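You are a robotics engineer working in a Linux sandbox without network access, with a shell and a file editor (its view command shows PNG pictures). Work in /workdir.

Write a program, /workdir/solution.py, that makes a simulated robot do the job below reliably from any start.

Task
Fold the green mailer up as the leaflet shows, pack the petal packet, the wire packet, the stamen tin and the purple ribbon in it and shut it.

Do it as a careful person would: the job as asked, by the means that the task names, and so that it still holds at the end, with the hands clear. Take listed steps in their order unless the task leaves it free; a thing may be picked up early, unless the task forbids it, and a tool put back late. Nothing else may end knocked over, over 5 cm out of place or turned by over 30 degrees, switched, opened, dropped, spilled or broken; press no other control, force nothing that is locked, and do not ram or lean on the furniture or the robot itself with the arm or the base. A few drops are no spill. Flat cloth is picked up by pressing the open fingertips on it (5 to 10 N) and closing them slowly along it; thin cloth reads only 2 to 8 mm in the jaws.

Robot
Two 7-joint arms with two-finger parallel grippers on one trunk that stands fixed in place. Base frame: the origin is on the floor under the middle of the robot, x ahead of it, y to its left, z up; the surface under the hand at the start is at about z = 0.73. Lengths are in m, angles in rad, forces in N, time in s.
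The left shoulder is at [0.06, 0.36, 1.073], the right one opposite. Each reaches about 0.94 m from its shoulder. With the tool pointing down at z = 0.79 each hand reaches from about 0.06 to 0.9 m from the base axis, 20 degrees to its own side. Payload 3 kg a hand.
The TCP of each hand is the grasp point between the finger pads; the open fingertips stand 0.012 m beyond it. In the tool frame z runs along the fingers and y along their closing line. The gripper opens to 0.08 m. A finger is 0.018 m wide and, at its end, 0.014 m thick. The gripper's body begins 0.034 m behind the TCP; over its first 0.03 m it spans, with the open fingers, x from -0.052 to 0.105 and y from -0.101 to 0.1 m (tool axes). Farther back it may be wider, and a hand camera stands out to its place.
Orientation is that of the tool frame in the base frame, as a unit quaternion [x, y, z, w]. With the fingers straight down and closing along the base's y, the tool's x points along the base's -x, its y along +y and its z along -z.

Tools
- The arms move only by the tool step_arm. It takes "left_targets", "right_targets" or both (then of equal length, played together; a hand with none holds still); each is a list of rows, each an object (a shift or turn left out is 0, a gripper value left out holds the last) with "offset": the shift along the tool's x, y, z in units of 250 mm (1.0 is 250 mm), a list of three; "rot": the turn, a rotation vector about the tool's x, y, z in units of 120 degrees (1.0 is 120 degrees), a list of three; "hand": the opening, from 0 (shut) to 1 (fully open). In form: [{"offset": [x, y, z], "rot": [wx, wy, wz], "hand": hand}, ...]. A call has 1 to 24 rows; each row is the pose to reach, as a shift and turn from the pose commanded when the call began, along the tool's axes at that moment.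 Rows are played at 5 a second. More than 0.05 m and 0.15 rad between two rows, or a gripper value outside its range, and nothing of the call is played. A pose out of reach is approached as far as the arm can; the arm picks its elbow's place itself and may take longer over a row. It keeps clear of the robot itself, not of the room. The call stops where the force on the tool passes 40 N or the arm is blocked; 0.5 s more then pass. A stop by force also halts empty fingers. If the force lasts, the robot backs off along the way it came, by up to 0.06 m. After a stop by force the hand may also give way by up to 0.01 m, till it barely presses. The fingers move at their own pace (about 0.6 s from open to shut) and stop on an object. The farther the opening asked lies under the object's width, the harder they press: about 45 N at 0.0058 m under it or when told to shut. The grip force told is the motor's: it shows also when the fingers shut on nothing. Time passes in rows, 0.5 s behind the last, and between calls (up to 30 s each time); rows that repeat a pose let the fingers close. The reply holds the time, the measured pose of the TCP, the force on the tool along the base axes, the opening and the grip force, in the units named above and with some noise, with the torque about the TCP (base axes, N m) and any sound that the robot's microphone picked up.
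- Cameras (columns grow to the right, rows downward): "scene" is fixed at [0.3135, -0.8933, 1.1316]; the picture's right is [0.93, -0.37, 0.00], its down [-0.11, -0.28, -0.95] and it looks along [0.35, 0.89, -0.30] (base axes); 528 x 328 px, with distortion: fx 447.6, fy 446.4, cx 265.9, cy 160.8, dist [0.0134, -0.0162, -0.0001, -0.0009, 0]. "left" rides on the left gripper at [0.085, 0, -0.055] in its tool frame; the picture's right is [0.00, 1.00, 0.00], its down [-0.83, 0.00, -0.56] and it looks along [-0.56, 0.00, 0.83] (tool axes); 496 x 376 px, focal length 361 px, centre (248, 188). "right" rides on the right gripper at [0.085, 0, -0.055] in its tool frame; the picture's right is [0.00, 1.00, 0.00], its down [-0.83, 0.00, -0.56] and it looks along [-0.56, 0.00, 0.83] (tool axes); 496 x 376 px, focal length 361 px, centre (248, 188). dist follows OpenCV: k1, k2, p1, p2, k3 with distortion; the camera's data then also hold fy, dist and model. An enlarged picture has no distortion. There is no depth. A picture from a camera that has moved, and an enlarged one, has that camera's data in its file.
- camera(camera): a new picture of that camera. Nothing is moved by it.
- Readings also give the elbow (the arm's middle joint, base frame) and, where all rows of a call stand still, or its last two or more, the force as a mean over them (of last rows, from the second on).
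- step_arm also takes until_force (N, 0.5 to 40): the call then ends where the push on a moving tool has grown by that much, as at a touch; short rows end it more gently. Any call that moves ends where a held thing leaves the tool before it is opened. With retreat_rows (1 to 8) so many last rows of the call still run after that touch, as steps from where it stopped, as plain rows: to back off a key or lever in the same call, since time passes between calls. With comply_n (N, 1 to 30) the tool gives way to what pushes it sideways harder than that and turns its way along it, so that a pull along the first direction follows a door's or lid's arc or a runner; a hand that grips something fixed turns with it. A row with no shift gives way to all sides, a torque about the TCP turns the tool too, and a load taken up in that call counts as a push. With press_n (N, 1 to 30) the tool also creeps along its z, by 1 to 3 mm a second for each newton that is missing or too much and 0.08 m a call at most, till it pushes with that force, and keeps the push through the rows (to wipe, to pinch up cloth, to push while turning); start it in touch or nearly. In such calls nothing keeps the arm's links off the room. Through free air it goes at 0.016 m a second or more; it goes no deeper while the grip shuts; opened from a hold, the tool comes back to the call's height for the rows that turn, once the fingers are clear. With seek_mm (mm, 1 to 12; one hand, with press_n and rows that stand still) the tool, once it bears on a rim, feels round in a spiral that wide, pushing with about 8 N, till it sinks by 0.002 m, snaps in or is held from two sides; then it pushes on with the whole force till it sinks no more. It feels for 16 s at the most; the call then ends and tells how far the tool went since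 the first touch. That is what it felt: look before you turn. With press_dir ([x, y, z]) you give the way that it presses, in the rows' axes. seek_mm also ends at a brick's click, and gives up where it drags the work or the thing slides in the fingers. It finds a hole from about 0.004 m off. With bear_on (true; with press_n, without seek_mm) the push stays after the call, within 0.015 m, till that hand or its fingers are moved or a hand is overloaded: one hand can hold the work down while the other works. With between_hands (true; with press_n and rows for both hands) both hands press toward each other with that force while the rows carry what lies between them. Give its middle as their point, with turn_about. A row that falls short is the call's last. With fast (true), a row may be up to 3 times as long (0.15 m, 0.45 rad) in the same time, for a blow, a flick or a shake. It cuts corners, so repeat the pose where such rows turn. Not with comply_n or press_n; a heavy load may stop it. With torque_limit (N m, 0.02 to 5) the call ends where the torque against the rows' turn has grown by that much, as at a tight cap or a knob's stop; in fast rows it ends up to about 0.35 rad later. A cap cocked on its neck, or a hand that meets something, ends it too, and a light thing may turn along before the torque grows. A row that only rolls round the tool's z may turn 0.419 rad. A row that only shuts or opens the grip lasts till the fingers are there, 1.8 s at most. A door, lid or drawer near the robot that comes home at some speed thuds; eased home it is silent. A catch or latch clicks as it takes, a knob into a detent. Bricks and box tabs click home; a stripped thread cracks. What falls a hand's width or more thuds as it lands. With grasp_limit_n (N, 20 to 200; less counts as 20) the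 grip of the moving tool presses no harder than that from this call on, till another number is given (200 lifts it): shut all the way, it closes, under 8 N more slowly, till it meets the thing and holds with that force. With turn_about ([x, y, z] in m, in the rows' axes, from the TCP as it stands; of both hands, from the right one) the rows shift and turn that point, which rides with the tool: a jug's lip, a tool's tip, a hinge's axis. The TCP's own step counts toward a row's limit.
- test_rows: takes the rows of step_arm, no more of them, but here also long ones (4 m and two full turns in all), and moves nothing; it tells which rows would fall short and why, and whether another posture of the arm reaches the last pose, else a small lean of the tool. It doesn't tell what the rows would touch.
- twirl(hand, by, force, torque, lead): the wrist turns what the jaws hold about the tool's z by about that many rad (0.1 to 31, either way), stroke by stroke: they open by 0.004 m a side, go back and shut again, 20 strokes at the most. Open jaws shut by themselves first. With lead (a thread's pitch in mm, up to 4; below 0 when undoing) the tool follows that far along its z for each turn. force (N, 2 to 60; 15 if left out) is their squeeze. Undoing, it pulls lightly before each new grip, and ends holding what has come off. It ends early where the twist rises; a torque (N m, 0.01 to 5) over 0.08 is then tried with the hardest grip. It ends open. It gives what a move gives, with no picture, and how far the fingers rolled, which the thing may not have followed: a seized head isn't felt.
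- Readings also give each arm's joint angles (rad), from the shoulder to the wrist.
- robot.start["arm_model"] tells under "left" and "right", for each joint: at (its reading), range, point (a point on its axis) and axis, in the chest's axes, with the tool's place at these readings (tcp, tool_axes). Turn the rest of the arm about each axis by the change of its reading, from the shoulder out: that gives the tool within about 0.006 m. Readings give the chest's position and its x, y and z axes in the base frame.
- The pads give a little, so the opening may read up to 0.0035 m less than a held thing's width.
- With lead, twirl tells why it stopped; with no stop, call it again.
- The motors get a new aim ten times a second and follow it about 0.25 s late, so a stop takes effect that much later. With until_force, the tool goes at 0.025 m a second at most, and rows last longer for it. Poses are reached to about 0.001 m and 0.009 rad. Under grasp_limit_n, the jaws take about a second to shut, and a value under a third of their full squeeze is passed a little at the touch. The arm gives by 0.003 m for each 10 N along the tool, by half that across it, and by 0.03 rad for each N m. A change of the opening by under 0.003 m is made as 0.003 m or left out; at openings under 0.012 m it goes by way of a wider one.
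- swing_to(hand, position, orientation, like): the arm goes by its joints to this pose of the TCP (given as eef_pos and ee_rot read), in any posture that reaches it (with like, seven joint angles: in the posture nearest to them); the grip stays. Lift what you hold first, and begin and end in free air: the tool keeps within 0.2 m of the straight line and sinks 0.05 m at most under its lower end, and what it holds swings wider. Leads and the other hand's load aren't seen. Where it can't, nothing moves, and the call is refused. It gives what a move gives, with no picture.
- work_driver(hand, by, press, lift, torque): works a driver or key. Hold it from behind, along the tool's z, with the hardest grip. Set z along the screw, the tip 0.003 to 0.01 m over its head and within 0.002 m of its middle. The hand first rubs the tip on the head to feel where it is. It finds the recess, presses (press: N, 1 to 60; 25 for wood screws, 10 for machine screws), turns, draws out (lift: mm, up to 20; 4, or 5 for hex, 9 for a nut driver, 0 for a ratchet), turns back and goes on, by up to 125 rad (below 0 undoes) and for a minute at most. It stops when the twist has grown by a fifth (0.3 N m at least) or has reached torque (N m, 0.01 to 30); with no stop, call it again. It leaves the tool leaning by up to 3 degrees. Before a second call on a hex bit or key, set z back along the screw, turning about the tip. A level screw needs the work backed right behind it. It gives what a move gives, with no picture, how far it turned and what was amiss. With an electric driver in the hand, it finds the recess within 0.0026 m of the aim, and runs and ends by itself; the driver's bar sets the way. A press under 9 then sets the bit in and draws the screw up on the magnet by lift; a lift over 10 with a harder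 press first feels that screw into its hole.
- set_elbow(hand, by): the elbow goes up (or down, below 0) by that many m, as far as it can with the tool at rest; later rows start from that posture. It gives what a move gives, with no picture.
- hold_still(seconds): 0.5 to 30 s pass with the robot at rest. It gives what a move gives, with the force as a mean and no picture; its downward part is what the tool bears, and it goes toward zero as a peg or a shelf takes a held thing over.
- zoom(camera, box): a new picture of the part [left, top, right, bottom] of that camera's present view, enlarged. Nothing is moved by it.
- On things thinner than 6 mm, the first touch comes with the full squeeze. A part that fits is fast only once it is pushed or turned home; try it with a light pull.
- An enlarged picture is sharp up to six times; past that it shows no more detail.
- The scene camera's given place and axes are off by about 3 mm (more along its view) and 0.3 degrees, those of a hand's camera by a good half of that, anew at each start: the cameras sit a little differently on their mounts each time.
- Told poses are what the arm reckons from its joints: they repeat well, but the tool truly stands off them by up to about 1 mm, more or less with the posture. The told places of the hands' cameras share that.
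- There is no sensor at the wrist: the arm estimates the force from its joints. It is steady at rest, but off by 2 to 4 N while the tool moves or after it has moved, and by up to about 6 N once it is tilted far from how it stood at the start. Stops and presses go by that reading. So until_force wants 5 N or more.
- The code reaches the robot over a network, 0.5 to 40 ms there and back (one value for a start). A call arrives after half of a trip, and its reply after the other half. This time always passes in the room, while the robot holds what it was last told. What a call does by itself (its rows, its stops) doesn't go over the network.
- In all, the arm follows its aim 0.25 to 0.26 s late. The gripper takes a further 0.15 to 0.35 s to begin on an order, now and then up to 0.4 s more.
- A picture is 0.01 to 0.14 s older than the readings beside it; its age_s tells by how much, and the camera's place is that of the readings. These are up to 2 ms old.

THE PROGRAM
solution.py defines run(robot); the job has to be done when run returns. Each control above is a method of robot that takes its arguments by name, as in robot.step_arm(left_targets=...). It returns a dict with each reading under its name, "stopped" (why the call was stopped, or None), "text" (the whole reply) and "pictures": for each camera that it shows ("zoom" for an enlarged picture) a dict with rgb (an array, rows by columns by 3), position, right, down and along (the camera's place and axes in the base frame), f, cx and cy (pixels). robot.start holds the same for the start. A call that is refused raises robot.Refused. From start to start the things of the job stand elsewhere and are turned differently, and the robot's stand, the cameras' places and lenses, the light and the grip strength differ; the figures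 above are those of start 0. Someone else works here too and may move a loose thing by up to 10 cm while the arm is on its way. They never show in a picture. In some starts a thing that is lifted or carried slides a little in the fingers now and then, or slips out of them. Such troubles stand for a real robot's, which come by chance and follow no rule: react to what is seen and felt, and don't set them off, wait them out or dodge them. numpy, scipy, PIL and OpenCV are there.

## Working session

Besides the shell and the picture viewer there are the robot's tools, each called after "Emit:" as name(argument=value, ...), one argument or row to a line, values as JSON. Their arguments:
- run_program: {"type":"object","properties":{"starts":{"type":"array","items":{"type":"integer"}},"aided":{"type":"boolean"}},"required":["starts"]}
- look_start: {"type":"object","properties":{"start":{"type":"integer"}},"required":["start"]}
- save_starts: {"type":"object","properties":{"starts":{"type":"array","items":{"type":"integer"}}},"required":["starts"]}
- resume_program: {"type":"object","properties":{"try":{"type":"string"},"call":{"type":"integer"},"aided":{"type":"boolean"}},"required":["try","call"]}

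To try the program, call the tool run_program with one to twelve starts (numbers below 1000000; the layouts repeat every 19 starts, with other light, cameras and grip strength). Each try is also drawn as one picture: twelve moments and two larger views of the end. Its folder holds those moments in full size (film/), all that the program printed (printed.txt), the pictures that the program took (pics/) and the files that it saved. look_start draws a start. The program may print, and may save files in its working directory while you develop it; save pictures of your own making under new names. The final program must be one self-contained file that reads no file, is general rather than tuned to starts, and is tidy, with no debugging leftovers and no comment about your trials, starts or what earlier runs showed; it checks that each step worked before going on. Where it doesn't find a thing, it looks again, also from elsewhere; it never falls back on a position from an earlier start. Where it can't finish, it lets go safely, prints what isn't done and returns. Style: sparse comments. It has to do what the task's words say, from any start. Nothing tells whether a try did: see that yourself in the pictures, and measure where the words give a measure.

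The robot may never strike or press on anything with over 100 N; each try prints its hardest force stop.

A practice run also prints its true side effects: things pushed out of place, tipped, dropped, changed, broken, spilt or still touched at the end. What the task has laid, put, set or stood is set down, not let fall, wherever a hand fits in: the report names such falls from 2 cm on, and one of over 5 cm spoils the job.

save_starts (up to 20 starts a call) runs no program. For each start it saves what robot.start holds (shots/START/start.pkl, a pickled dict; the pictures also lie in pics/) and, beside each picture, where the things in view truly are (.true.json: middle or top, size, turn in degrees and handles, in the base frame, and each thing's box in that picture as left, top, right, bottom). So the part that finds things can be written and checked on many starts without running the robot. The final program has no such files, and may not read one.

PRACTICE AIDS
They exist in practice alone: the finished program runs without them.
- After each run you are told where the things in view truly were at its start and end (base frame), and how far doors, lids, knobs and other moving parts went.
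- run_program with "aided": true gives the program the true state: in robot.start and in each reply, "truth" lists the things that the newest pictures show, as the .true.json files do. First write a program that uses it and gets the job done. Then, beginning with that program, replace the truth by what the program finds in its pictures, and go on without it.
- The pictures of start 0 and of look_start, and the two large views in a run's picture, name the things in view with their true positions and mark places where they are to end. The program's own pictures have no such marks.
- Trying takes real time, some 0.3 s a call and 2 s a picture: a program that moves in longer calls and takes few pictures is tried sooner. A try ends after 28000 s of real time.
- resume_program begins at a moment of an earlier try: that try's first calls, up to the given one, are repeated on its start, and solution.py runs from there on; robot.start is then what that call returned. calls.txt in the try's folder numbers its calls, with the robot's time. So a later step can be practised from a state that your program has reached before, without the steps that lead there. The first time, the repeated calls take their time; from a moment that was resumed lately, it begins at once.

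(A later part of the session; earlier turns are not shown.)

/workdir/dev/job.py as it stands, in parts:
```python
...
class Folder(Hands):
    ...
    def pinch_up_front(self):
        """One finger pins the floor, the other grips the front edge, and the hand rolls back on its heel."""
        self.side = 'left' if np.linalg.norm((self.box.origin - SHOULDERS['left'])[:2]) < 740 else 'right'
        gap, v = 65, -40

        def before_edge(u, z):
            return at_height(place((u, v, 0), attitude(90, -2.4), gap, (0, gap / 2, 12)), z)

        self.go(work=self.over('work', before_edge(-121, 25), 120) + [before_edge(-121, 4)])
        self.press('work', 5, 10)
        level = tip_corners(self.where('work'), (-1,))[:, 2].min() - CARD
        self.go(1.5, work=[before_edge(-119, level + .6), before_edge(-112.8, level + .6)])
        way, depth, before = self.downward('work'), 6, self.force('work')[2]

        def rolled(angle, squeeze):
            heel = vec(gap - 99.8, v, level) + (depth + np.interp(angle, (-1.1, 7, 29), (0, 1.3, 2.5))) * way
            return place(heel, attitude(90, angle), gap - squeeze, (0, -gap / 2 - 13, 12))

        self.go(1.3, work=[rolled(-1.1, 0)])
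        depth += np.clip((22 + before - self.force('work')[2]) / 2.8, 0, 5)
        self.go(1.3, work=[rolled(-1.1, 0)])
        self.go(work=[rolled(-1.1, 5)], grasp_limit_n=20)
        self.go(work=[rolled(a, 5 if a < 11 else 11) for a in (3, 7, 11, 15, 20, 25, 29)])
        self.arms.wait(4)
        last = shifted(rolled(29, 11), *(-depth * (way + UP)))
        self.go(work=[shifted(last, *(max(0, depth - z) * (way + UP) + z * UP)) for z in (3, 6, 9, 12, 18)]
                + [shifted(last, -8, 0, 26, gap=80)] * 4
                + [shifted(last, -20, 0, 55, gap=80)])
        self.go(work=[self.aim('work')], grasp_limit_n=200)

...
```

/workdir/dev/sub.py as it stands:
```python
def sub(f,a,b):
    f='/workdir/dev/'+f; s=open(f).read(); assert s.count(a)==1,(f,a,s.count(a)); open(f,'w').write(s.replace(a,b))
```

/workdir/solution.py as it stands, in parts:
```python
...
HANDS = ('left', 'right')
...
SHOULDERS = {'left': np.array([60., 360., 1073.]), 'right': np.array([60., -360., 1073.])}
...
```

```bash
cd /workdir && cat dev/flow.py; cat dev/aid.py | head -140
```

```text
class Packer(Hands):
    """The left hand fetches the things and sets them down in the tray."""

    @staticmethod
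    def grasp_for(item, seen, attempt):
        """The pose at an item, and that pose from the middle of the item's top with the hand not rolled."""
        top = seen.centre + seen.size[2] / 2 * UP
        reach = (top - SHOULDERS['left'])[:2]
        bearing = np.degrees(np.arctan2(reach[1], reach[0]))
        round_one, least = seen.size[0] == seen.size[1], -120 if np.linalg.norm(reach) < 700 else -100
        off = (0, 0, 45, -45)[attempt % 4] if round_one else (seen.yaw - bearing - least) % 180 + least
        lean = np.degrees(np.arcsin(np.clip((np.linalg.norm(reach) - 775) / 270, 0, .5)))
        c, s = cs(off)
        roll = np.clip(lean * s, -6, 6)
        pitch = np.clip((lean - roll * s) / max(c, .3), item.pitch, 24)
        tips, gap = vec(0, 0, -9 - abs(roll) / 8), seen.size[1] + (22 if attempt < 2 else 12)
        R = turn(UP, bearing + off) @ attitude(0, -pitch, roll)
        return place(top + tips, R, gap), place(tips, attitude(0, -pitch), 0)

    @staticmethod
    def berth_for(item, seen, held):
        """The pose for setting an item down: a packet on its inner edge, a round thing between the packets."""
        _, width, height = seen.size
        X, edge = turn((1, 0, 0), -item.roll), vec(0, np.sign(item.roll) * width / 2, -height)
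        sunk = max(0, 52 - height - (held.p + held.R @ vec(21, 0, -34))[2])
        offset = vec(.6 * sunk, edge[1], 5 + .5 * sunk) if item.roll else max(15, 11.5 + sunk) * UP
        return Pose(vec(*item.berth, 0) + offset + X @ (held.p - edge), X @ held.R, 0)

    def survey(self):
        """Views of the table beside the mailer, the likeliest places first."""
        for x, y in ((520, 220), (390, 220), (400, 0), (640, 40), (620, 380), (380, 440)):
            self.stand_at({'left': place((x, y, TABLE + 330), attitude(0), 80, (0, 0, 0))})
            yield self.view('left')

    def close_in_on(self, item, attempt):
        """Finds an item and brings the hand over it, until two sightings agree."""
        for view in self.survey():
            seen = sight(view, item)
            for _ in range(3):
                if not seen:
                    break
                above = drawn_back(self.grasp_for(item, seen, attempt)[0], 70, 80)
                self.stand_at({'left': shifted(above, 0, 0, 60)})
                self.arms.move({'left': [above] * 3})
                before, seen = seen, sight(self.view('left'), item)
                if seen and np.linalg.norm(seen.centre - before.centre) < 20:
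                    return seen
        raise Setback('it is not to be seen')

    def lower(self, pose, slack):
        """Lowers the left hand gently to a pose; a touch within the slack of it is as good."""
        try:
            self.arms.move({'left': [pose]}, 9, until_force=8)
        except Setback:
            if np.linalg.norm(self.arms.pose('left').p - pose.p) > slack:
                raise

    def carries(self, seen):
        return abs(self.arms.pose('left').gap + 1 - seen.size[1]) < 6

    def put_in(self, item, attempt):
        arms = self.arms
        seen = self.close_in_on(item, attempt)
        grasp, held = self.grasp_for(item, seen, attempt)
        arms.move({'left': [drawn_back(grasp, 25)]})
        self.lower(grasp, 4)
        if not lies_as_seen(self.view('left'), item, seen):
            raise Setback('it was moved')
        grasp = grasp._replace(gap=0)
        arms.move({'left': [arms.aim['left']._replace(gap=0)]}, grasp_limit_n=30)
        if not self.carries(seen):
            raise Setback('it is not in the jaws')
        berth = self.berth_for(item, seen, held)
        try:
            self.carry(held, berth, seen)
        except Setback:
            if self.carries(seen):
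                self.go(hold=self.over('hold', self.to_box(shifted(grasp, 0, 0, 25)), 110))
                self.lower(grasp, 30)
            raise
        loose = self.aim('hold')._replace(gap=seen.size[1] + 6)
        self.go(hold=[loose] * 3)
        self.go(hold=[drawn_back(loose, 20), shifted(drawn_back(loose, 20), -15, 0, 70),
                      place((-50, 0, 200), attitude(0), 80)], grasp_limit_n=200)

    def carry(self, held, berth, seen):
        """Keeps low over the table, and rises only to cross the wall."""
        start = self.aim('hold')
        self.go(15., hold=[shifted(start, 0, 0, 36)])
        beside = held._replace(p=vec(-30, np.clip(start.p[1], 180, 270), 44 + seen.size[2]))
        if start.p[1] > 180:
            self.go(30., hold=[beside])
        self.look(hands=['right'])
        if not self.carries(seen):
            raise Setback('it slipped out')
        height, now = 86 + seen.size[2], self.aim('hold')
        self.go(25., hold=[now._replace(p=vec(now.p[0], min(now.p[1], 180), height)),
                           held._replace(p=vec(berth.p[0] - 12, berth.p[1], height)), shifted(berth, -6, 0, 45)])
        self.lower(self.to_base(berth), 22)

    def missing(self):
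        """Looks down into the tray and names the things that are not in it."""
        self.travel({'left': self.to_base(place((-110, 20, 300), attitude(0), 80, CAMERA))})
        view = self.view('left')

        def inside(outline):
            ground = ((view.on_level(outline, TABLE + 20) - self.box.origin) @ self.box.axes)[:, :2]
            return (abs(ground.mean(0)) < (52, 84)).all() and cv2.contourArea(ground.astype(np.float32)) > 150

        return [name for name, item in ITEMS.items() if not any(map(inside, blobs(view, item)))]


class Job(Folder, Packer):
    """Each stage names its next step from what is seen, with the folds that the step should leave."""

    def get_bearings(self):
        """Finds the blank, trues up the hand cameras on it, and chooses free places for the work."""
        self.box.search([View(self.arms.call('camera', camera='scene')['pictures']['scene'])], 300, 60)
        self.look()
        x, y, _ = self.box.origin
        views, survey = [self.view(hand) for hand in HANDS], self.survey()
        spied = [next(survey), next(survey)]
        end = ((x - 110, y, TABLE + 260), attitude(0)) if x > 500 else ((x + 190, y, TABLE + 300), attitude(180))
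        for poses in ({'right': end}, {'right': ((max(x + 40, 440), y - 200, TABLE + 260), attitude(90)),
                                       'left': ((max(x - 60, 400), y + 200, TABLE + 260), attitude(-50))}):
            self.travel({hand: place(*pose, 80, (0, 0, 0)) for hand, pose in poses.items()})
            views += [self.view(hand) for hand in poses]
        self.box.fit(views + spied, mounts=list(self.mounts.values()))
        self.look()
        R, t = self.box.frames()
        xs = (np.einsum('nij,nj->ni', R[RIM_PANEL], RIM_POINT) + t[RIM_PANEL])[:, 0]
        nearest = min((seen.centre[1] for view in spied for item in ITEMS.values() if (seen := sight(view, item))),
                      default=0)
        self.tray_place = vec(max(512, xs.min() + 85), np.clip(nearest - 315, -260, -220), TABLE)
        self.crease_place = vec(min(self.tray_place[0], xs.max() - 283), np.clip(min(y - 10, nearest - 315), -250, -200), TABLE)

    def work_through(self, stage):
        tries = Counter()
        while step := stage():
            name, stroke, expected = step
            tries[name] += 1
            if tries[name] > (12 if stroke == self.pinch_up_front else 4):
                raise Setback('could not ' + name)
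            try:
                stroke()
                self.check_hold()
                self.look(expected)
            except Setback as setback:
                print('trying to %s: %s' % (name, setback))
                self.back_off()
                self.look(expected)

    def walls(self):
        front, back = self.box.folds['front'], self.box.folds['back']
        if front < 11:
            return 'lift the front wall', self.pinch_up_front, {'front': 14}
        if front < (50 if back < 35 else 72) and back < 65:
            return 'fold the front wall', self.overfold_front, {'front': 78}
        if back < 35:
            return 'crease the back wall', lambda: self.crease_back(self.crease_place), {'back': 52, 'front': 32}
        if back < 91:
            ears = {side + ' back ear': -40 for side in HANDS}
            return 'fold the back wall', self.overfold_back, {'back': 97, 'front': 67, **ears}

    def take_hold(self):
        self.grip_front(np.clip(self.box.folds['front'] + 15, 60, 88))
        if np.linalg.norm(self.box.origin - self.tray_place) > 12 or abs(self.box.heading) > 4:
            self.shift_box(self.tray_place)
        self.go(hold=[self.on_front_wall(88)])

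    def side_wall(self):
        folds, side = self.box.folds, self.side
        if folds[side + ' outer'] > 85 and self.arms.clicks:
            return None
        if not self.hold:
            return 'hold the tray', self.take_hold, {'front': 88, 'back': folds['back']}
        for ear, stroke in ((side + ' back ear', self.fold_back_ear), (side + ' front ear', self.fold_front_ear)):
            if folds[ear] < 78 and folds[side + ' outer'] < 28:
                return 'fold the ' + ear, stroke, {ear: 88}
        return 'lock the %s side' % side, self.lock_side, {side + ' outer': 89.5}

    def fold_tray(self):
        self.get_bearings()
        self.work_through(self.walls)
        for self.side in ('right', 'left'):
            self.arms.clicks = 0
            self.work_through(self.side_wall)
            self.let_go()
            self.look()

    def pack(self):
        self.side, tries, missing = 'right', Counter(), list(ITEMS)
        while missing:
            name = min(missing, key=lambda n: tries[n] // 4)
            if tries[name] >= 8:
                raise Setback('could not pack the ' + ' and the '.join(missing))
            try:
                self.put_in(ITEMS[name], tries[name])
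            except Setback as setback:
                print('trying to pack the %s: %s' % (name, setback))
                self.back_off()
                self.look()
            tries[name] += 1
            missing = self.missing()
        self.look()

    def change_hold(self, hold):
        """The right hand takes the front wall for the left one's strokes, or the left hand steadies the box."""
        if self.hold:
            self.let_go(24)
        elif hold == 'front':
            self.side = 'left'
            self.grip_front(89, 24, v=36, lean=41)
        else:
            self.side = 'right'
            self.steady_box()

    def lid(self):
        folds = self.box.folds
        if folds['lid'] < 20 and folds['tuck'] < 30:
            hold, step = 'front', ('fold the tuck flap', self.fold_tuck, {'tuck': 52, 'lid': 3})
        elif folds['lid'] < 20 and folds['left wing'] < 85:
            hold, step = 'front', ('fold the left wing', self.fold_wing, {'left wing': 94})
        elif folds['lid'] < 20 and folds['right wing'] < 85:
            hold, step = 'side', ('fold the right wing', self.fold_wing, {'right wing': 94})
        elif folds['lid'] < 85:
            hold, step = 'side', ('close the lid', self.close_lid, {'lid': 90, 'tuck': 90})
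        else:
            return self.hold and ('let go', self.let_go, {})
        return step if self.hold == hold else ('hold the box to ' + step[0], lambda: self.change_hold(hold), {})

    def shut(self):
        self.work_through(self.lid)


def run(robot):
    job = Job(robot)
    stages = {'folding the tray': job.fold_tray, 'packing': job.pack, 'shutting the lid': job.shut}
    for done, stage in enumerate(stages.values()):
        try:
            stage()
        except (Setback, robot.Refused) as setback:
            job.back_off()
            print('Stopped (%s). Not done: %s.' % (setback, ', '.join(list(stages)[done:])))
            return
    print('The mailer is folded, packed and shut.')
import pickle
TRUE={'front':'front wall','back':'back wall','lid':'lid','tuck':'tuck flap'}
for _s in HANDS:
    for _a,_b in(('front ear','front ear'),('back ear','back ear'),('wing','lid wing'),('outer','outer wall'),('top','wall top'),('inner','inner wall')): TRUE[_s+' '+_a]=_s+' '+_b
PIV={'front':(-56.5,0),'back':(56.5,0),'lid':(114.5,0),'tuck':(224,0)}
for _s,_g in zip(HANDS,(1,-1)):
    for _n,_p in(('front ear',(-86.2,92.5)),('back ear',(86.3,92.5)),('wing',(167.9,84.5)),('outer',(0,96)),('top',(0,154)),('inner',(0,160.5))): PIV[_s+' '+_n]=(_p[0],_p[1]*_g)
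T={}; NCALL=[0]
_call=Arms.call
def _aided(self,control,**k):
    if NCALL[0]>900 or self.reply['time_s']>1400: raise RuntimeError('dev budget')
    r=_call(self,control,**k); NCALL[0]+=1
    if r.get('truth') is not None:
        for t in T.values(): t['live']=False
        for t in r['truth']: T[t['name'].replace('green mailer ','')]=dict(t,live=True)
    return r
Arms.call=_aided
def true_folds(): return {n:T[m]['now'] for n,m in TRUE.items() if m in T}
def chain(n): return n=='floor' or (T.get(TRUE[n],{}).get('live') and chain(PANELS[n].parent))
def true_pose():
    f=true_folds(); a=[(0,0)]; b=[T['green mailer']['centre'][:2]]
    for n,m in TRUE.items():
        if chain(n):
            a.append(on_panel(n,f,*PIV[n])[0][:2]); b.append(T[m]['pivot'][:2])
    a=np.array(a,float); b=np.array(b)*1e3; h=(T['green mailer']['yaw']+180)%180-90
    if len(a)>2:
        x=(a-a.mean(0))@[1,1j]; y=(b-b.mean(0))@[1,1j]; h1=np.degrees(np.angle((y*x.conj()).sum())); h=float(np.clip(h1,h-.5,h+.5))
    return b.mean(0)-turn(UP,h)[:2,:2]@a.mean(0),h
SEEN={}
def log(o,show=False):
    open('log.txt','a').write(o+'\n')
    if show or VERBOSE: _print(o)
VERBOSE=False
def say(job,tag):
    r=job.arms.reply; o='[%d] %s t=%.0f'%(NCALL[0],tag,r['time_s'])
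    for h in HANDS:
        if job.arms.aim[h].p[2]<TABLE+240:
            o+=' %s%s'%(h[0].upper(),(job.box.axes.T@job.arms.force(h)).round().astype(int).tolist())
            e=job.arms.pose(h).p-job.arms.aim[h].p; a=np.degrees(Rotation.from_matrix(job.arms.pose(h).R@job.arms.aim[h].R.T).magnitude())
            if np.linalg.norm(job.arms.force(h))<5 and (np.linalg.norm(e)>1.5 or a>.7): o+='e(%.1f,%.1f,%.1f|%.1f)'%(*e,a)
            if r[h+'_finger_force']>2: o+='w%.1f/%dN'%(r[h+'_gripper_width']*1e3,r[h+'_finger_force'])
    if 'green mailer' in T:
        c,h=true_pose(); d=job.box.axes.T[:2,:2]@(c-job.box.origin[:2])
        o+=' off(%.1f,%.1f,%.1f)%s '%(*d,h-job.box.heading,' tilt%d'%T['green mailer']['tilt'] if T['green mailer']['tilt'] else '')
        o+=' '.join('%s=%.0f'%(''.join(w[0] for w in n.split()) if ' ' in n else n,a) for n,a in true_folds().items() if T[TRUE[n]]['live'] and abs(a-SEEN.get(n,0))>=1.5 and not SEEN.update({n:a}))
    f=true_folds()
    if tag.strip() in('seat_tabs','press') and f.get(job.side+' inner',0)>30:
        a=np.cumsum([f[job.side+' '+k] for k in('outer','top','inner')]); o+=' TAB %.1f/%.1f/%.1f w%.1f'%(96+cs(a)[0]@(58,6.5,59.5),a[0],a[1]-a[0],job.where('work').gap)
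    log(o.replace(', ',','))
def heard(job): pass
STD=('time_s','left_','right_','left joints','right joints','chest ')
_call2=Arms.call
def _odd(self,control,**k):
    r=_call2(self,control,**k)
    if control=='step_arm':
        for h in HANDS:
            q=self.joints(h)
            if abs(q[4])>1.0 and h+'_targets' in k: log('    twisted '+h+str(q.round(1).tolist()))
    if control not in('camera','zoom'):
        for l in r.get('text','').split('\n'):
            if l.strip() and not l.startswith(STD+('stops so far',)): log('    > %d %s'%(NCALL[0],l[:190]))
    return r
Arms.call=_odd
def would(job,tag,**ways):
    t={}
    for role,way in ways.items():
        h=job.hand(role); p,R,_=job.arms.aim[h]
        t[h+'_targets']=[{'offset':(R.T@(r.p-p)/250).tolist(),'rot':(np.degrees(Rotation.from_matrix(R.T@r.R).as_rotvec())/120).tolist(),'hand':float(r.gap/80)} for r in map(job.to_base,way)]
    _print('would',tag,job.arms.robot.test_rows(**t)['text'][:330].replace('\n',' '))
JOB=[]
_move=Arms.move
def _logged(self,ways,*a,**k):
    import sys
    f=sys._getframe(1); names=[]
    while f and len(names)<2:
        if f.f_code.co_name not in('go','_logged','<lambda>'): names.append(f.f_code.co_name)
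        f=f.f_back
    try: _move(self,ways,*a,**k)
    finally:
        if JOB and names[0] not in('stand_by','travel'): say(JOB[0],'  '+names[0])
        elif JOB: log('    q '+' '.join(h[0]+str(self.joints(h).round(1).tolist()).replace(' ','')+'e(%.1f,%.1f,%.1f|%.2f)'%(*(self.pose(h).p-self.aim[h].p),np.degrees(Rotation.from_matrix(self.pose(h).R@self.aim[h].R.T).magnitude())) for h in ways))
Arms.move=_logged
NS=[0]
def dump(job,tag,views,**k):
    NS[0]+=1; c,h=true_pose() if 'green mailer' in T else (None,None)
    pickle.dump(dict(tag=tag,views=[v.raw for v in views],pose=(c,h),folds=true_folds(),live={n:T[m]['live'] for n,m in TRUE.items() if m in T},
        things={n:t for n,t in T.items() if n in ITEMS},**k),open('snap%02d.pkl'%NS[0],'wb'))
def short(n): return ''.join(w[0] for w in n.split()) if ' ' in n else n
_vi=View.__init__
def _lvi(self,picture,mount=None,hands=()):
    _vi(self,picture,mount,hands); self.raw=(picture,self.mount.copy(),[tuple(h) for h in hands])
View.__init__=_lvi
_ji=Hands.__init__
def _lji(self,robot):
    _ji(self,robot); JOB.append(self)
Hands.__init__=_lji
_ref=Mailer.refound
def _lref(self,views,doubtful):
    b=_ref(self,views,doubtful); dump(JOB[0],'look',views,prior=(self.origin.copy(),self.heading,dict(self.folds)),doubtful=list(doubtful),got=b and (b.origin.copy(),b.heading,dict(b.folds)))
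    o='[%d] LOOK %02d '%(NCALL[0],NS[0])
    if b is None: o+='LOST'
    else:
        o+='%d/%d (%.0f,%.0f,%.1f) '%(*b.agreement(views)[::-1],*b.origin[:2],b.heading)+' '.join('%s=%.0f'%(short(n),a) for n,a in b.folds.items() if n in doubtful[:4] or abs(a-self.folds[n])>4)
        if 'green mailer' in T:
            c,h=true_pose(); f=true_folds(); o+=' err(%.1f,%.1f,%.1f) '%(*(b.axes.T[:2,:2]@(b.origin[:2]-c)),b.heading-h)+' '.join('%s:%.0f/%.0f'%(short(n),b.folds[n],a) for n,a in f.items() if T[TRUE[n]]['live'] and abs(a-b.folds[n])>4)
    log(o); return b
Mailer.refound=_lref
_sight=sight
def sight(view,item):
    g=_sight(view,item); n=[k for k in ITEMS if ITEMS[k] is item][0]; dump(JOB[0],n,[view])
    log('[%d] SIGHT %02d %s '%(NCALL[0],NS[0],n)+('None' if g is None else '%s yaw %.0f m%.1f h%d'%(g.centre.round().tolist(),g.yaw,g.misfit,g.size[2])+(' err%s'%(g.centre-vec(*T[n]['centre'])*1e3).round(1).tolist() if n in T else '')))
    return g
_miss=Packer.missing
def _lmiss(self):
    m=_miss(self); o='[%d] MISSING %s'%(NCALL[0],[short(n) for n in m])
    if 'green mailer' in T:
        c,h=true_pose(); o+=' '.join(' %s%s t%d y%d'%(short(n),(turn(UP,-h)@(vec(*T[n]['centre'])*1e3-vec(*c,730))).round().astype(int).tolist(),T[n]['tilt'],T[n]['yaw']-h) for n in ITEMS if n in T and n not in m)
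    log(o); return m
Packer.missing=_lmiss
_print=print
def print(o): log('!! [%d] t=%.0f '%(NCALL[0],JOB[0].arms.reply['time_s'])+o); _print('[%d] '%NCALL[0]+o[:130])
for _n in('walls','side_wall','lid'):
    def _wrap(f):
        def g(self):
            s=f(self); log('== [%d] t=%.0f %s'%(NCALL[0],self.arms.reply['time_s'],s and s[0])); pickle.dump(state(self),open('state%03d.pkl'%NCALL[0],'wb')); return s
        return g
    setattr(Job,_n,_wrap(getattr(Job,_n)))
def state(j): return dict(box=(j.box.origin.tolist(),j.box.heading,{k:float(v) for k,v in j.box.folds.items()}),mounts={h:m.tolist() for h,m in j.mounts.items()},side=j.side,hold=j.hold,places=(j.tray_place.tolist(),j.crease_place.tolist()),aim={h:(a.p.tolist(),a.R.tolist(),float(a.gap)) for h,a in j.arms.aim.items()},sounds=j.arms.clicks,n=NCALL[0])
def restore(robot,s):
    j=Job(robot); j.box=Mailer(*s['box'][:2]); j.box.folds=s['box'][2]; j.mounts={h:vec(*m) for h,m in s['mounts'].items()}; j.side,j.hold=s['side'],s['hold']
    j.tray_place,j.crease_place=map(np.array,s['places']); j.arms.aim={h:Pose(np.array(p),np.array(R),g) for h,(p,R,g) in s['aim'].items()}; j.arms.clicks=int(bool(s['sounds'])); NCALL[0]=s['n']; return j
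_swing=Arms.swing
def _lsw(self,h,*a):
    _swing(self,h,*a); log('    swung '+h+str(self.joints(h).round(1).tolist())+'e(%.1f,%.1f,%.1f|%.2f)'%(*(self.pose(h).p-self.aim[h].p),np.degrees(Rotation.from_matrix(self.pose(h).R@self.aim[h].R.T).magnitude())))
Arms.swing=_lsw
```

```bash
cd /workdir && cat dev/eyes.py; cat dev/warn dev/ev dev/lg dev/pinchstat.py
```

```text
def flat_map():
    """Which panel lies at each mm of the flat blank."""
    index = np.full((600, 600), -1, np.int32)
    for i, panel in enumerate(PANELS.values()):
        cv2.fillPoly(index, [np.round(panel.outline[:, ::-1] + 300).astype(np.int32)], i)
    return index


FLAT = flat_map()


def panel_at(points):
    u, v = np.clip(points[..., :2] + 300.5, 0, 599).astype(int).T
    return FLAT[u, v]


def rim_samples():
    """Points along the panels' edges: panel, place, outward direction and whether the edge is a cut one."""
    samples = []
    for i, panel in enumerate(PANELS.values()):
        for a, b in zip(panel.outline, np.roll(panel.outline, -1, 0)):
            length = np.linalg.norm(b - a)
            out = vec(b[1] - a[1], a[0] - b[0], 0) / length
            out *= np.sign(out[:2] @ (a - panel.outline.mean(0)))
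            n = max(1, round(length / 6))
            samples += [(i, vec(*(a + (b - a) * t), 0), out) for t in (np.arange(n) + .5) / n]
    panel, point, out = map(np.array, zip(*samples))
    return panel, point, out, panel_at(point + 4 * out) < 0


RIM_PANEL, RIM_POINT, RIM_OUT, RIM_CUT = rim_samples()


class View:
    """A picture with its camera; mount is the camera's small shift and turn on its bracket."""

    def __init__(self, picture, mount=None, hands=()):
        self.told = vec(*picture['position']) * 1e3, np.array([picture[k] for k in ('right', 'down', 'along')])
        self.f, self.centre = picture['f'], vec(picture['cx'], picture['cy']) - .5
        self.mount = np.zeros(6) if mount is None else mount
        rgb = cv2.GaussianBlur(picture['rgb'].astype(np.float32), (0, 0), .7)
        pixels = rgb[::4, ::4].reshape(-1, 3)
        grey = pixels[(pixels.min(1) > np.maximum(60, .72 * pixels.max(1))) & (pixels.max(1) < 250)]
        if len(grey) > 200:
            rgb /= np.median(grey / grey.mean(1, keepdims=True), 0)
        self.rgb = rgb
        red, green, blue = cv2.split(rgb)
        self.tint = green - red
        self.green = np.clip((np.minimum(self.tint, 2 * (green - blue)) / (green + red + 12) - .05) / .07, 0, 1)
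        self.clear = np.pad(np.ones(np.subtract(red.shape, 10), np.uint8), 5)
        position, axes = self.camera()
        for block in (block for pose in hands for block in hand_blocks(pose)):
            if ((block - position) @ axes[2]).min() > 10:
                hull = cv2.convexHull(self.project(block).astype(np.int32))
                cv2.fillConvexPoly(self.clear, hull, 0)
                cv2.polylines(self.clear, [hull], True, 0, 8)

    def camera(self):
        position, axes = self.told
        return position + self.mount[:3] @ axes, Rotation.from_rotvec(self.mount[3:] / 573).as_matrix() @ axes

    def project(self, points):
        position, axes = self.camera()
        d = (points - position) @ axes.T
        return self.f * d[..., :2] / np.maximum(d[..., 2:], 1) + self.centre

    def on_level(self, pixels, z):
        position, axes = self.camera()
        rays = np.insert((pixels - self.centre) / self.f, 2, 1, -1) @ axes
        return position + rays * (z - position[2]) / np.minimum(rays[..., 2:], -1e-3)

    def shows(self, pixels):
        """Whether these pixels are in the picture and clear of the hands."""
        rows, columns = self.clear.shape
        return self.clear[pixels[..., 1].clip(0, rows - 1).astype(int), pixels[..., 0].clip(0, columns - 1).astype(int)] > 0


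def sample(image, pixels):
    return ndimage.map_coordinates(image, np.moveaxis(pixels[..., ::-1], -1, 0), order=1, mode='nearest')


class Mailer:
    def __init__(self, origin, heading):
        self.origin, self.heading = vec(*origin), heading
        self.folds = dict.fromkeys(list(PANELS)[1:], 0.)

    @property
    def axes(self):
        return turn(UP, self.heading)

    def frames(self):
        R, t = map(np.array, zip(*panel_frames(self.folds).values()))
        return self.axes @ R, self.origin + t @ self.axes.T

    def outline(self, view):
        """The edge points that show against something not green: panel, flat place, pixel and outward direction."""
        R, t = self.frames()
        eye, turned = view.camera()[0], R[RIM_PANEL]
        points = np.einsum('nij,nj->ni', turned, RIM_POINT) + t[RIM_PANEL]
        rays = (points - eye) / np.linalg.norm(points - eye, axis=1, keepdims=True)
        facing, out = (rays * turned[:, :, 2]).sum(1), np.einsum('nij,nj->ni', turned, RIM_OUT)
        lift = -np.sign(facing)[:, None] * CARD / 2
        points += lift * turned[:, :, 2]
        across = np.cross(np.cross(turned[:, :, 2], out), rays)
        across *= np.sign((across * out).sum(1, keepdims=True)) / (np.linalg.norm(across, axis=1, keepdims=True) + 1e-9)
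        hidden, backed = np.zeros((2, len(points)), bool)
        for i in range(len(R)):
            a = (eye - t[i]) @ R[i]
            for probe, flags, depth in ((points - across, hidden, 1), (points + 4 * across, backed, 9)):
                b = (probe - t[i]) @ R[i]
                s = a[2] / (a[2] - b[:, 2] + 1e-9)
                flags |= (s > 0) & (s < depth) & (panel_at(a + s[:, None] * (b - a)) == i) & (RIM_PANEL != i)
        pixels = view.project(points)
        brown = RIM_CUT & ((out * rays).sum(1) < -.55)
        keep = ~hidden & (~backed | brown) & (abs(facing) > .11) & view.shows(pixels)
        normals = (view.project(points + across) - pixels)[keep]
        return (RIM_PANEL[keep], (RIM_POINT + lift * UP)[keep], pixels[keep],
                normals / np.linalg.norm(normals, axis=1, keepdims=True))

    def agreement(self, views):
        """How many edge points should show, and how many of them do."""
        due = seen = 0
        for view in views:
            _, _, pixels, normals = self.outline(view)
            due += len(pixels)
            seen += np.isfinite(nearest_edge(view, pixels, normals, 2.5)).sum()
        return due, seen

    def mismatch(self, views):
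        """How many pixels are green outside the model, or not green inside it."""
        total, outlines = 0, [panel.outline @ R[:, :2].T + t for panel, R, t in zip(PANELS.values(), *self.frames())]
        for view in views:
            covered = np.zeros_like(view.clear)
            for outline in outlines:
                cv2.fillPoly(covered, [(view.project(outline) * 8).astype(np.int32)], 1, shift=3)
            total += (abs(covered - view.green) * view.clear).sum()
        return total

    def search(self, views, reach, swing):
        """Moves the model to where most of it lies on green."""
        R, t = self.frames()
        inner = (RIM_POINT - 7 * RIM_OUT)[::4]
        points = np.einsum('nij,nj->ni', R[RIM_PANEL[::4]], inner) + t[RIM_PANEL[::4]] - self.origin
        images = [cv2.GaussianBlur(view.green, (0, 0), 3) for view in views]
        best = vec(0, 0, 0)
        for reach, swing, step in ((reach, swing, 14), (15, 6, 3)):
            steps = np.arange(-reach, reach + 1, step)
            shifts = np.stack(np.meshgrid(steps + best[0], steps + best[1], [0]), -1).reshape(-1, 1, 3)
            scores = []
            for angle in np.arange(-swing, swing + 1, step * .4) + best[2]:
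                score = 0
                for view, image in zip(views, images):
                    pixels = view.project(self.origin + shifts + points @ turn(UP, angle).T)
                    score += np.where(view.shows(pixels), sample(image, pixels), .6).sum(1)
                scores.append((score.max(), *shifts[score.argmax(), 0, :2], angle))
            best = vec(*max(scores)[1:])
        self.origin, self.heading = self.origin + (*best[:2], 0), self.heading + best[2]

    def loose(self):
        """The folds that may give: all but those of a side that lies flat or is locked, and of a shut lid."""
        firm = [side + ' ' + part for side in HANDS for part in LOCKED
                if self.folds[side + ' outer'] > 85 or self.folds[side + ' outer'] < 8 and 'ear' not in part]
        if self.folds['lid'] > 85:
            firm += ['lid', 'tuck', 'left wing', 'right wing']
        return [name for name in self.folds if name not in firm]

    def scan(self, views, name):
        """Tries a fold at all its angles, or a side in all its states, and keeps the best; the expected wins a tie."""
        side, _, part = name.partition(' ')
        if part == 'outer':
            states = [(a, a / 12, a / 12) for a in range(0, 61, 5)] + [(a, 35, 70) for a in range(35, 61, 5)]
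            options = [{side + ' ' + n: a for n, a in zip(LOCKED, state)} for state in states + [LOCKED.values()]]
        else:
            options = [{name: a} for a in range(-70 if part == 'back ear' else -6, 91 if name == 'lid' else 121, 4)]
        before, costs = self.folds, []
        for option in options:
            self.folds = before | option
            costs.append(self.mismatch(views) + 2 * abs(option[name] - before[name]))
        self.folds = before | options[int(np.argmin(costs))]

    def refound(self, views, doubtful):
        """The mailer as the views show it, looked for ever farther from where it was; None if they don't."""
        for reach, swing in ((0, 0), (28, 11), (140, 45)):
            box = deepcopy(self)
            if reach:
                box.search(views, reach, swing)
            box.fit(views)
            for name in doubtful:
                box.scan(views, name)
            box.fit(views, box.loose())
            due, seen = box.agreement(views)
            if seen > max(45, .77 * due):
                return box

    def fit(self, views, free=(), mounts=()):
        """Least squares on the edges, over the pose, the free folds and the given cameras' mounts."""
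        first = np.r_[self.origin[:2], self.heading, [self.folds[name] for name in free], np.ravel(mounts)]
        centre, slack = first.copy(), np.full(len(first), 4.)
        centre[3 + len(free):], slack[3 + len(free):] = 0, .3

        def adopt(x):
            self.origin, self.heading = vec(*x[:2], self.origin[2]), x[2]
            self.folds.update(zip(free, x[3:]))
            for mount, values in zip(mounts, x[3 + len(free):].reshape(-1, 6)):
                mount[:] = values

        def misses(x):
            adopt(x)
            R, t = self.frames()
            return np.concatenate([
                ((view.project(np.einsum('nij,nj->ni', R[panel], flat) + t[panel]) - edges) * normals).sum(1)
                for view, panel, flat, edges, normals in matches])

        x = first
        for reach in (10, 8, 6, 4, 3, 3):
            matches = []
            for view in views:
                panel, flat, pixels, normals = self.outline(view)
                offset = nearest_edge(view, pixels, normals, reach)
                ok = ~np.isnan(offset)
                matches.append((view, panel[ok], flat[ok], (pixels + offset[:, None] * normals)[ok], normals[ok]))
            miss = misses(x)
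            slopes = np.array([misses(x + .01 * e) - miss for e in np.eye(len(x))]).T * 100
            weights = 1 / (1 + (miss / (.35 * reach)) ** 2)
            x = x - np.linalg.solve(slopes.T * weights @ slopes + np.diag(1 / slack ** 2),
                                    slopes.T * weights @ miss + (x - centre) / slack ** 2)
            adopt(x)


def nearest_edge(view, pixels, normals, reach):
    """How far out along each normal the green ends, or nan."""
    steps = np.arange(-reach - 2, reach + 2.1, .5)
    line = pixels[:, None] + steps[:, None] * normals[:, None]
    green, tint = sample(view.green, line), sample(view.tint, line)
    fall = tint[:, 2:-6] - tint[:, 6:-2]
    peak = (fall >= np.roll(fall, 1, 1)) & (fall >= np.roll(fall, -1, 1)) & (green[:, :-8] - green[:, 8:] > .5)
    peak[:, [0, -1]] = False
    best = np.where(peak, abs(steps[4:-4]), 99).argmin(1).clip(1, fall.shape[1] - 2)
    rows = np.arange(len(best))
    a, b, c = (fall[rows, best + k] for k in (-1, 0, 1))
    return np.where(peak.any(1), steps[best + 4] + .25 * (a - c) / np.minimum(a - 2 * b + c, -1e-3), np.nan)


Sighting = namedtuple('Sighting', 'misfit centre yaw size corners')
COMPASS = np.array(cs(np.arange(0, 360, 15))).T


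def blobs(view, item):
    """The outlines of the patches in an item's colour, then of paler ones, such as glare leaves."""
    hue, saturation, value = cv2.split(cv2.cvtColor(view.rgb, cv2.COLOR_RGB2HSV))
    low, high = item.hues
    for share, margin in ((1, 0), (.8, 3), (.6, 7)):
        mask = ((hue - low - margin) % 360 < high - low - margin) & (saturation > share * item.saturation) & (value > 14)
        mask = cv2.morphologyEx(mask.astype(np.uint8), cv2.MORPH_OPEN, np.ones((3, 3)))
        mask = cv2.morphologyEx(mask, cv2.MORPH_CLOSE, np.ones((5, 5)))
        outlines = cv2.findContours(mask, cv2.RETR_EXTERNAL, cv2.CHAIN_APPROX_NONE)[0]
        yield from (o[:, 0].astype(float) for o in sorted(outlines, key=cv2.contourArea)[:-4:-1] if cv2.contourArea(o) > 100)


def sight(view, item):
    """Fits the item's shape, lying flat or on its side, to the patches of its colour; None if it fits none."""
    length, width, height = item.size
    if length == width:
        shape = np.array([(*p, height / 2 - depth) for p in COMPASS * length / 2 for depth in (0, item.band)])
    else:
        shape = np.array([vec(*signs) * (vec(*item.size) / 2 - bevel) for signs in product((1, -1), repeat=3)
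                          for bevel in 1.5 * (1 - np.eye(3))])
    found = []
    for outline, order in product(blobs(view, item), ([0, 1, 2], [0, 2, 1])):
        extreme = outline[(outline @ COMPASS.T).argmax(0)]
        whole, size = view.shows(extreme), vec(*item.size)[order]
        level = TABLE + CARD + size[2] / 2
        ground = view.on_level(outline, level)[:, :2]
        if whole.sum() < 8 or np.ptp(ground, axis=0).max() > 3 * length:
            continue

        def corners(x):
            return x[:3] + shape[:, order] @ turn(UP, x[3]).T

        def misses(x):
            return ((view.project(corners(x)) @ COMPASS.T).max(0) - (extreme * COMPASS).sum(1) - 1)[whole]

        for yaw in (0,) if size[0] == size[1] else range(0, 360 if item.band < height else 180, 60):
            guess, slack = vec(*ground.mean(0), level, yaw), vec(99, 99, 3, 180)
            fit = least_squares(misses, guess, bounds=(guess - slack, guess + slack), max_nfev=20)
            scale = np.linalg.norm(fit.x[:3] - view.camera()[0]) / view.f
            misfit = scale * np.sqrt(2 * fit.cost / whole.sum()) + 1 - whole.mean() + (size[2] != height)
            found.append(Sighting(misfit, fit.x[:3], fit.x[3], size, corners(fit.x)))
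        if min(seen.misfit for seen in found) < 1:
            break
    return min((s for s in found if s.misfit < 4), key=lambda s: s.misfit, default=None)


def lies_as_seen(view, item, seen):
    """Whether an item between the fingers has its near end where it was sighted."""
    near = COMPASS[COMPASS[:, 1] < -.6].T
    due = (view.project(seen.corners) @ near).max(0)
    return any(abs((outline @ near).max(0) - due).max() < 40 for outline in blobs(view, item))
#!/usr/bin/env python3
# warn RUNGLOB: steps with times, and anything odd
import sys,glob,re
for d in sorted(glob.glob('/workdir/runs/%s*'%sys.argv[1])):
    L=open(d+'/log.txt').read().split('\n')[:3000]; out=[]; steps=[]
    for i,l in enumerate(L):
        nxt=next((m[1] for x in L[i:i+9] if (m:=re.match(r'\[\d+\]   (\w+)',x))),'')
        if l.startswith('=='):
            w=l.split()[3:]; steps.append(''.join(x[0] for x in w if x!='the'))
        if 'LOST' in l: out.append(l.split(' ')[0]+'LOST')
        if l.startswith('!!'): out.append(l[3:90])
        if l.startswith('    >') and 'click' not in l and not('held thing' in l and nxt=='seat_tabs'):
            m=re.search(r'> (\d+) (\w+) hand out.*: (.*?); short by ([\d.]+) m and ([\d.]+)',l)
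            out.append('%s:%s %s %s %d'%(m[1],nxt,m[2][0],m[3][:22],float(m[4])*1e3) if m else nxt+l[5:75])
        if (m:=re.search(r'LOOK \d+ (\d+)/(\d+).*err\((\S+),(\S+),(\S+)\)(.*)',l)):
            bad=[x for x in m[6].split() if abs(eval(x.split(':')[1].replace('/','-')))>9]
            if max(abs(float(m[3])),abs(float(m[4])))>2.9 or abs(float(m[5]))>1 or bad or int(m[1])<.82*int(m[2]): out.append(l.split(' ')[0]+'look %s/%s (%s,%s,%s)'%m.groups()[:5]+' '.join(bad))
    print('=== '+d.split('/')[-1],' '.join(steps)); print('   '+' | '.join(dict.fromkeys(o for o in out if 'was moved' not in o or len(sys.argv)<3))[:1100])
#!/bin/bash
# ev run-glob [pattern]: step summary
for d in /workdir/runs/$1*; do echo "=== $(basename $d)"; grep -E "${2:-^==|^!!|LOOK|MISSING|SIGHT}" $d/log.txt | cut -c1-${3:-150}; done
#!/bin/bash
# lg run-glob [n] : tail of the log
for d in /workdir/runs/$1*; do echo "=== $(basename $d)"; tail -${2:-40} $d/log.txt | sed 's/ t=[0-9]*//; s/seat_tabs/st/; s/e([^)]*)//g; s/out of reach, approached as far as the arm can/SHORT/' | cut -c1-${3:-150}; done
import re,glob,sys,numpy as np
for d in sorted(f for g in sys.argv[1:] for f in glob.glob('runs/%s*/log.txt'%g)):
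    t=open(d).read(); parts=t.split('\n== '); look=re.findall(r'LOOK \d+ \d+/\d+ \((-?\d+),(-?\d+),(-?[\d.]+)\)',parts[0])[-1]; x,y,h=map(float,look)
    out=[]
    for p in parts[1:]:
        if 'lift the front' not in p.split('\n')[0]: break
        L=[l for l in p.split('\n') if 'pinch_up_front' in l]
        if len(L)<4: out.append("?"); continue
        hand=re.search(r' ([LR])\[',L[0])[1]
        offs=[float(re.search(r'off\((-?[\d.]+)',l)[1]) for l in L]
        w=re.search(r'w([\d.]+)/(\d+)N',L[4]) if len(L)>4 else None
        fz=re.search(r'\[(-?\d+),(-?\d+),(-?\d+)\]',L[3])
        fr=re.search(r'LOOK.* front=(-?\d+)',p); st=re.search(r'stopped in row (\d+)',p)
        out.append('%s push%.1f F%s w%s slid%.0f %s->%s'%(hand,offs[1]-offs[0],fz[3],w and w[1]+'/'+w[2],offs[-1]-offs[min(3,len(offs)-1)],'STOP'+st[1] if st else '',fr and fr[1]))
    s=np.array([60,360 if out[0][0]=='L' else -360]); r=np.array([x,y])-s
    print(d[5:16],'r%.0f rel%.0f'%(np.linalg.norm(r),np.degrees(np.arctan2(r[1],r[0]))-h),' | '.join(out))
```

```bash
cd /workdir && python3 dev/pinchstat.py 07[5-9] 08[0-3] 2>/dev/null | cut -c1-200 | tail -60; ls runs | tail -20
```

```text
081_start26
081_start28
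081_start29
081_start31
081_start32
081_start33
082_start33
083_start32
083_start34
083_start36
083_start37
083_start38
083_start39
084_start24
084_start25
084_start26
084_start29
084_start34
084_start36
084_start37
```

```bash
cd /workdir && python3 dev/pinchstat.py 078 079 080 081 083 | cut -c1-220 | tail -60
```

```text
Traceback (most recent call last):
  File "/workdir/dev/pinchstat.py", line 3, in <module>
    t=open(d).read(); parts=t.split('\n== '); look=re.findall(r'LOOK \d+ \d+/\d+ \((-?\d+),(-?\d+),(-?[\d.]+)\)',parts[0])[-1]; x,y,h=map(float,look)
                                                   ~~~~~~~~~~~~~~~~~~~~~~~~~~~~~~~~~~~~~~~~~~~~~~~~~~~~~~~~~~~~~~~~~~~~~~~^^^^
IndexError: list index out of range
```

```bash
cd /workdir && python3 dev/pinchstat.py 080 081 083 | cut -c1-220 | tail -60; ls runs | cut -d_ -f1 | uniq -c | tail -14 | tr '\n' ' '; df -h /workdir | tail -1
```

```text
080_start20 r717 rel-66 L push2.2 F18 w62.7/11 slid0 ->10 | L push1.2 F19 w61.6/7 slid4 ->23
080_start23 r676 rel-34 L push1.1 F21 w63.9/9 slid-1 ->10 | L push0.6 F21 w63.9/8 slid4 ->24
080_start25 r617 rel-70 L push1.1 F18 w61.1/5 slid-1 ->-0 | L push0.8 F20 w63.0/13 slid6 STOP4->-0 | L push1.7 F22 w63.0/12 slid0 ->15
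080_start27 r701 rel-35 L push0.6 F18 w61.4/3 slid-0 ->-2 | L push0.3 F19 w63.0/8 slid1 ->13
080_start30 r531 rel46 R push2.9 F24 w62.1/10 slid4 STOP5->-1 | R push2.9 F22 w62.6/11 slid2 ->15
080_start35 r725 rel-53 L push1.7 F18 w64.5/9 slid2 ->16
081_start19 r697 rel-52 L push1.4 F22 w62.0/9 slid2 ->14
081_start21 r653 rel-24 L push1.1 F20 w61.8/8 slid3 STOP4->14
081_start22 r535 rel22 R push2.0 F23 w63.6/10 slid1 ->14
081_start24 r604 rel-40 L push0.2 F23 w61.2/3 slid-1 ->1 | L push0.4 F22 w63.2/8 slid-2 ->9 | L push0.0 F24 wNone slid2 STOP1->9 | L push1.3 F22 w63.6/10 slid4 ->23
081_start26 r732 rel-34 L push3.0 F20 w62.7/9 slid4 STOP6->1 | R push2.2 F23 wNone slid3 STOP1->2 | R push2.5 F24 w63.3/12 slid3 ->17
081_start28 r499 rel7 R push1.7 F22 w62.9/11 slid1 ->15
081_start29 r714 rel-87 L push1.2 F17 w62.8/7 slid-1 ->-0 | L push1.3 F17 w63.2/7 slid-0 ->-1 | L push2.0 F17 w63.2/8 slid-1 ->3 | L push1.2 F17 w63.6/8 slid9 STOP7->10 | L push1.5 F16 w63.2/8 slid4 ->22
081_start31 r712 rel-42 L push2.1 F20 w62.4/11 slid1 ->17
081_start32 r599 rel-53 L push1.1 F21 w63.0/11 slid2 ->15
081_start33 r654 rel-74 L push2.5 F20 w63.0/13 slid1 ->17
083_start32 r599 rel-53 L push1.0 F22 w63.6/11 slid1 ->15
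083_start34 r729 rel-69 L push3.4 F19 w63.5/12 slid13 ->7 | L push2.8 F19 wNone slid4 STOP1->7 | L push1.6 F23 wNone slid3 STOP1->7 | R push2.0 F22 w63.7/11 slid7 ->11
083_start36 r698 rel-32 L push2.4 F20 w60.8/3 slid-0 ->-2 | L push1.2 F24 wNone slid3 STOP1->-1 | L push2.0 F22 w62.9/13 slid0 ->6 | L push1.8 F21 w61.4/6 slid6 STOP7->8 | L push0.3 F20 w61.1/6 slid4 ->22
083_start37 r706 rel-84 L push2.3 F20 w63.6/8 slid-1 ->-0 | L push3.1 F19 w63.1/8 slid11 STOP7->4 | L push2.1 F21 w63.4/9 slid11 STOP7->7 | L push0.9 F20 w64.0/11 slid9 STOP7->9 | L push1.6 F22 w63.1/8 slid9 ->10 | L pus
083_start38 r698 rel-52 L push1.4 F19 w64.6/10 slid2 ->17
083_start39 r718 rel-66 L push1.9 F21 w62.7/12 slid-1 ->6 | L push1.9 F21 w62.5/11 slid1 ->21
      6 071       6 072       1 073       1 074       1 075       1 076       1 077       6 078       4 079       6 080      10 081       1 082       6 083       7 084 /dev/vda        252G  4.3G   77G   6% /
```

```bash
cd /workdir && head -c 1500 dev/leaflets.json; echo; ls start0/pics shots | head -40
```

```text
[[849.9635069539049, -269.2468656604582, -10.000093774671507], [868.359434352489, -231.09324027947616, -1.117698991798311], [774.7216946835335, -184.32889675320428, -0.0631341689825925], [940.1151877271056, -259.99329504862067, -4.7933336410655505], [873.5815612485374, -134.91747362396777, 0.4416298459271865], [697.0430371032814, -84.605073325352, 8.308077333035515], [730.5482545955306, -52.12152175714664, -17.924982529400708], [831.037771054962, -236.58982078585555, 17.062912652224185], [863.1958551648215, -155.50005685927624, -11.609323243184706], [907.0270160167463, -171.00510693122717, 1.6571585276442176], [850.9769853758924, -148.44588407084464, -0.18345196778730075], [919.4079879475391, -136.53204297655313, 1.5124679454743435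], [789.7891653971284, -184.70321091796882, 2.2242271607785233], [747.0370822633006, 3.4869062529159915, -0.06724249211643007], [750.493020180925, -352.06059613538446, -10.579586802137271], [878.5869146678995, -170.31840382664757, -1.9191853350391128], [882.6049429878058, -329.99607952089843, -14.281483411090466], [895.8946007684606, -173.08076155266153, 8.965645252529162], [789.0347522629786, -184.85858660361103, -9.454118470742602]]
shots:
0
1
10
11
12
13
14
15
16
17
18
2
3
4
5
6
7
8
9

start0/pics:
000_left.json
000_left.png
000_right.json
000_right.png
000_scene.json
000_scene.png
```

View /workdir/start0/pics/000_scene.png

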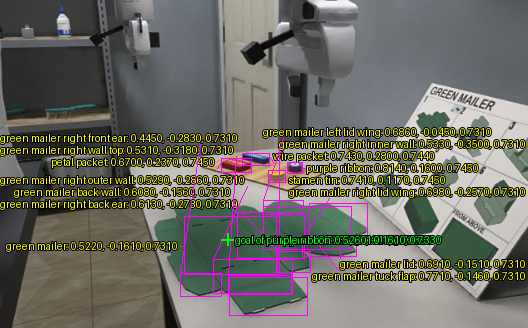

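```bash
cd /workdir && python3 - <<'E'
import os
exec(open('/workdir/dev/sub.py').read())
sub('job.py',"""        self.side = 'left' if np.linalg.norm((self.box.origin - SHOULDERS['left'])[:2]) < 740 else 'right'
""","""        left, right = (np.linalg.norm((self.box.origin - SHOULDERS[hand])[:2]) for hand in HANDS)
        self.side = 'right' if right > 445 or left > 750 else 'left'
""")
E
dev/b final; awk 'length>120{print FILENAME": "FNR": "length}' solution.py; wc solution.py; grep -n -B3 -A1 '^EAR =\|^def flat_map\|^class Hands\|^class Packer' solution.py; python3 -m pyflakes solution.py 2>&1 | head
```

```text
solution.py: 335: 124
solution.py: 513: 121
solution.py: 517: 125
solution.py: 629: 121
solution.py: 1139: 128
 1250  7424 60829 solution.py
203-                played -= 1
204-            ways = {h: rows[played:] for h, rows in plan.items()}
205-
206:EAR = [(59.5, 92.5), (112, 92.5), (111, 119), (96.5, 145), (64, 145), (59.5, 140)]
207-WING = [(117.5, 84.5), (217.5, 84.5), (200.5, 133.5), (164, 133.5), (143, 121), (127, 108), (119, 95)]
--
258-    return R @ vec(u, v, inward) + t, -R[:, 2]
259-
260-
261:def flat_map():
262-    """Which panel lies at each mm of the flat blank."""
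--
558-    return any(abs((outline @ near).max(0) - due).max() < 40 for outline in blobs(view, item))
559-
560-
561:class Hands:
562-    """The hands in the mailer's frame. Strokes are written for the right one working and the left one holding;
--
1002-        self.let_go()
1003-
1004-
1005:class Packer(Hands):
1006-    """The left hand fetches the things and sets them down in the tray."""
python3.13: No module named pyflakes
```

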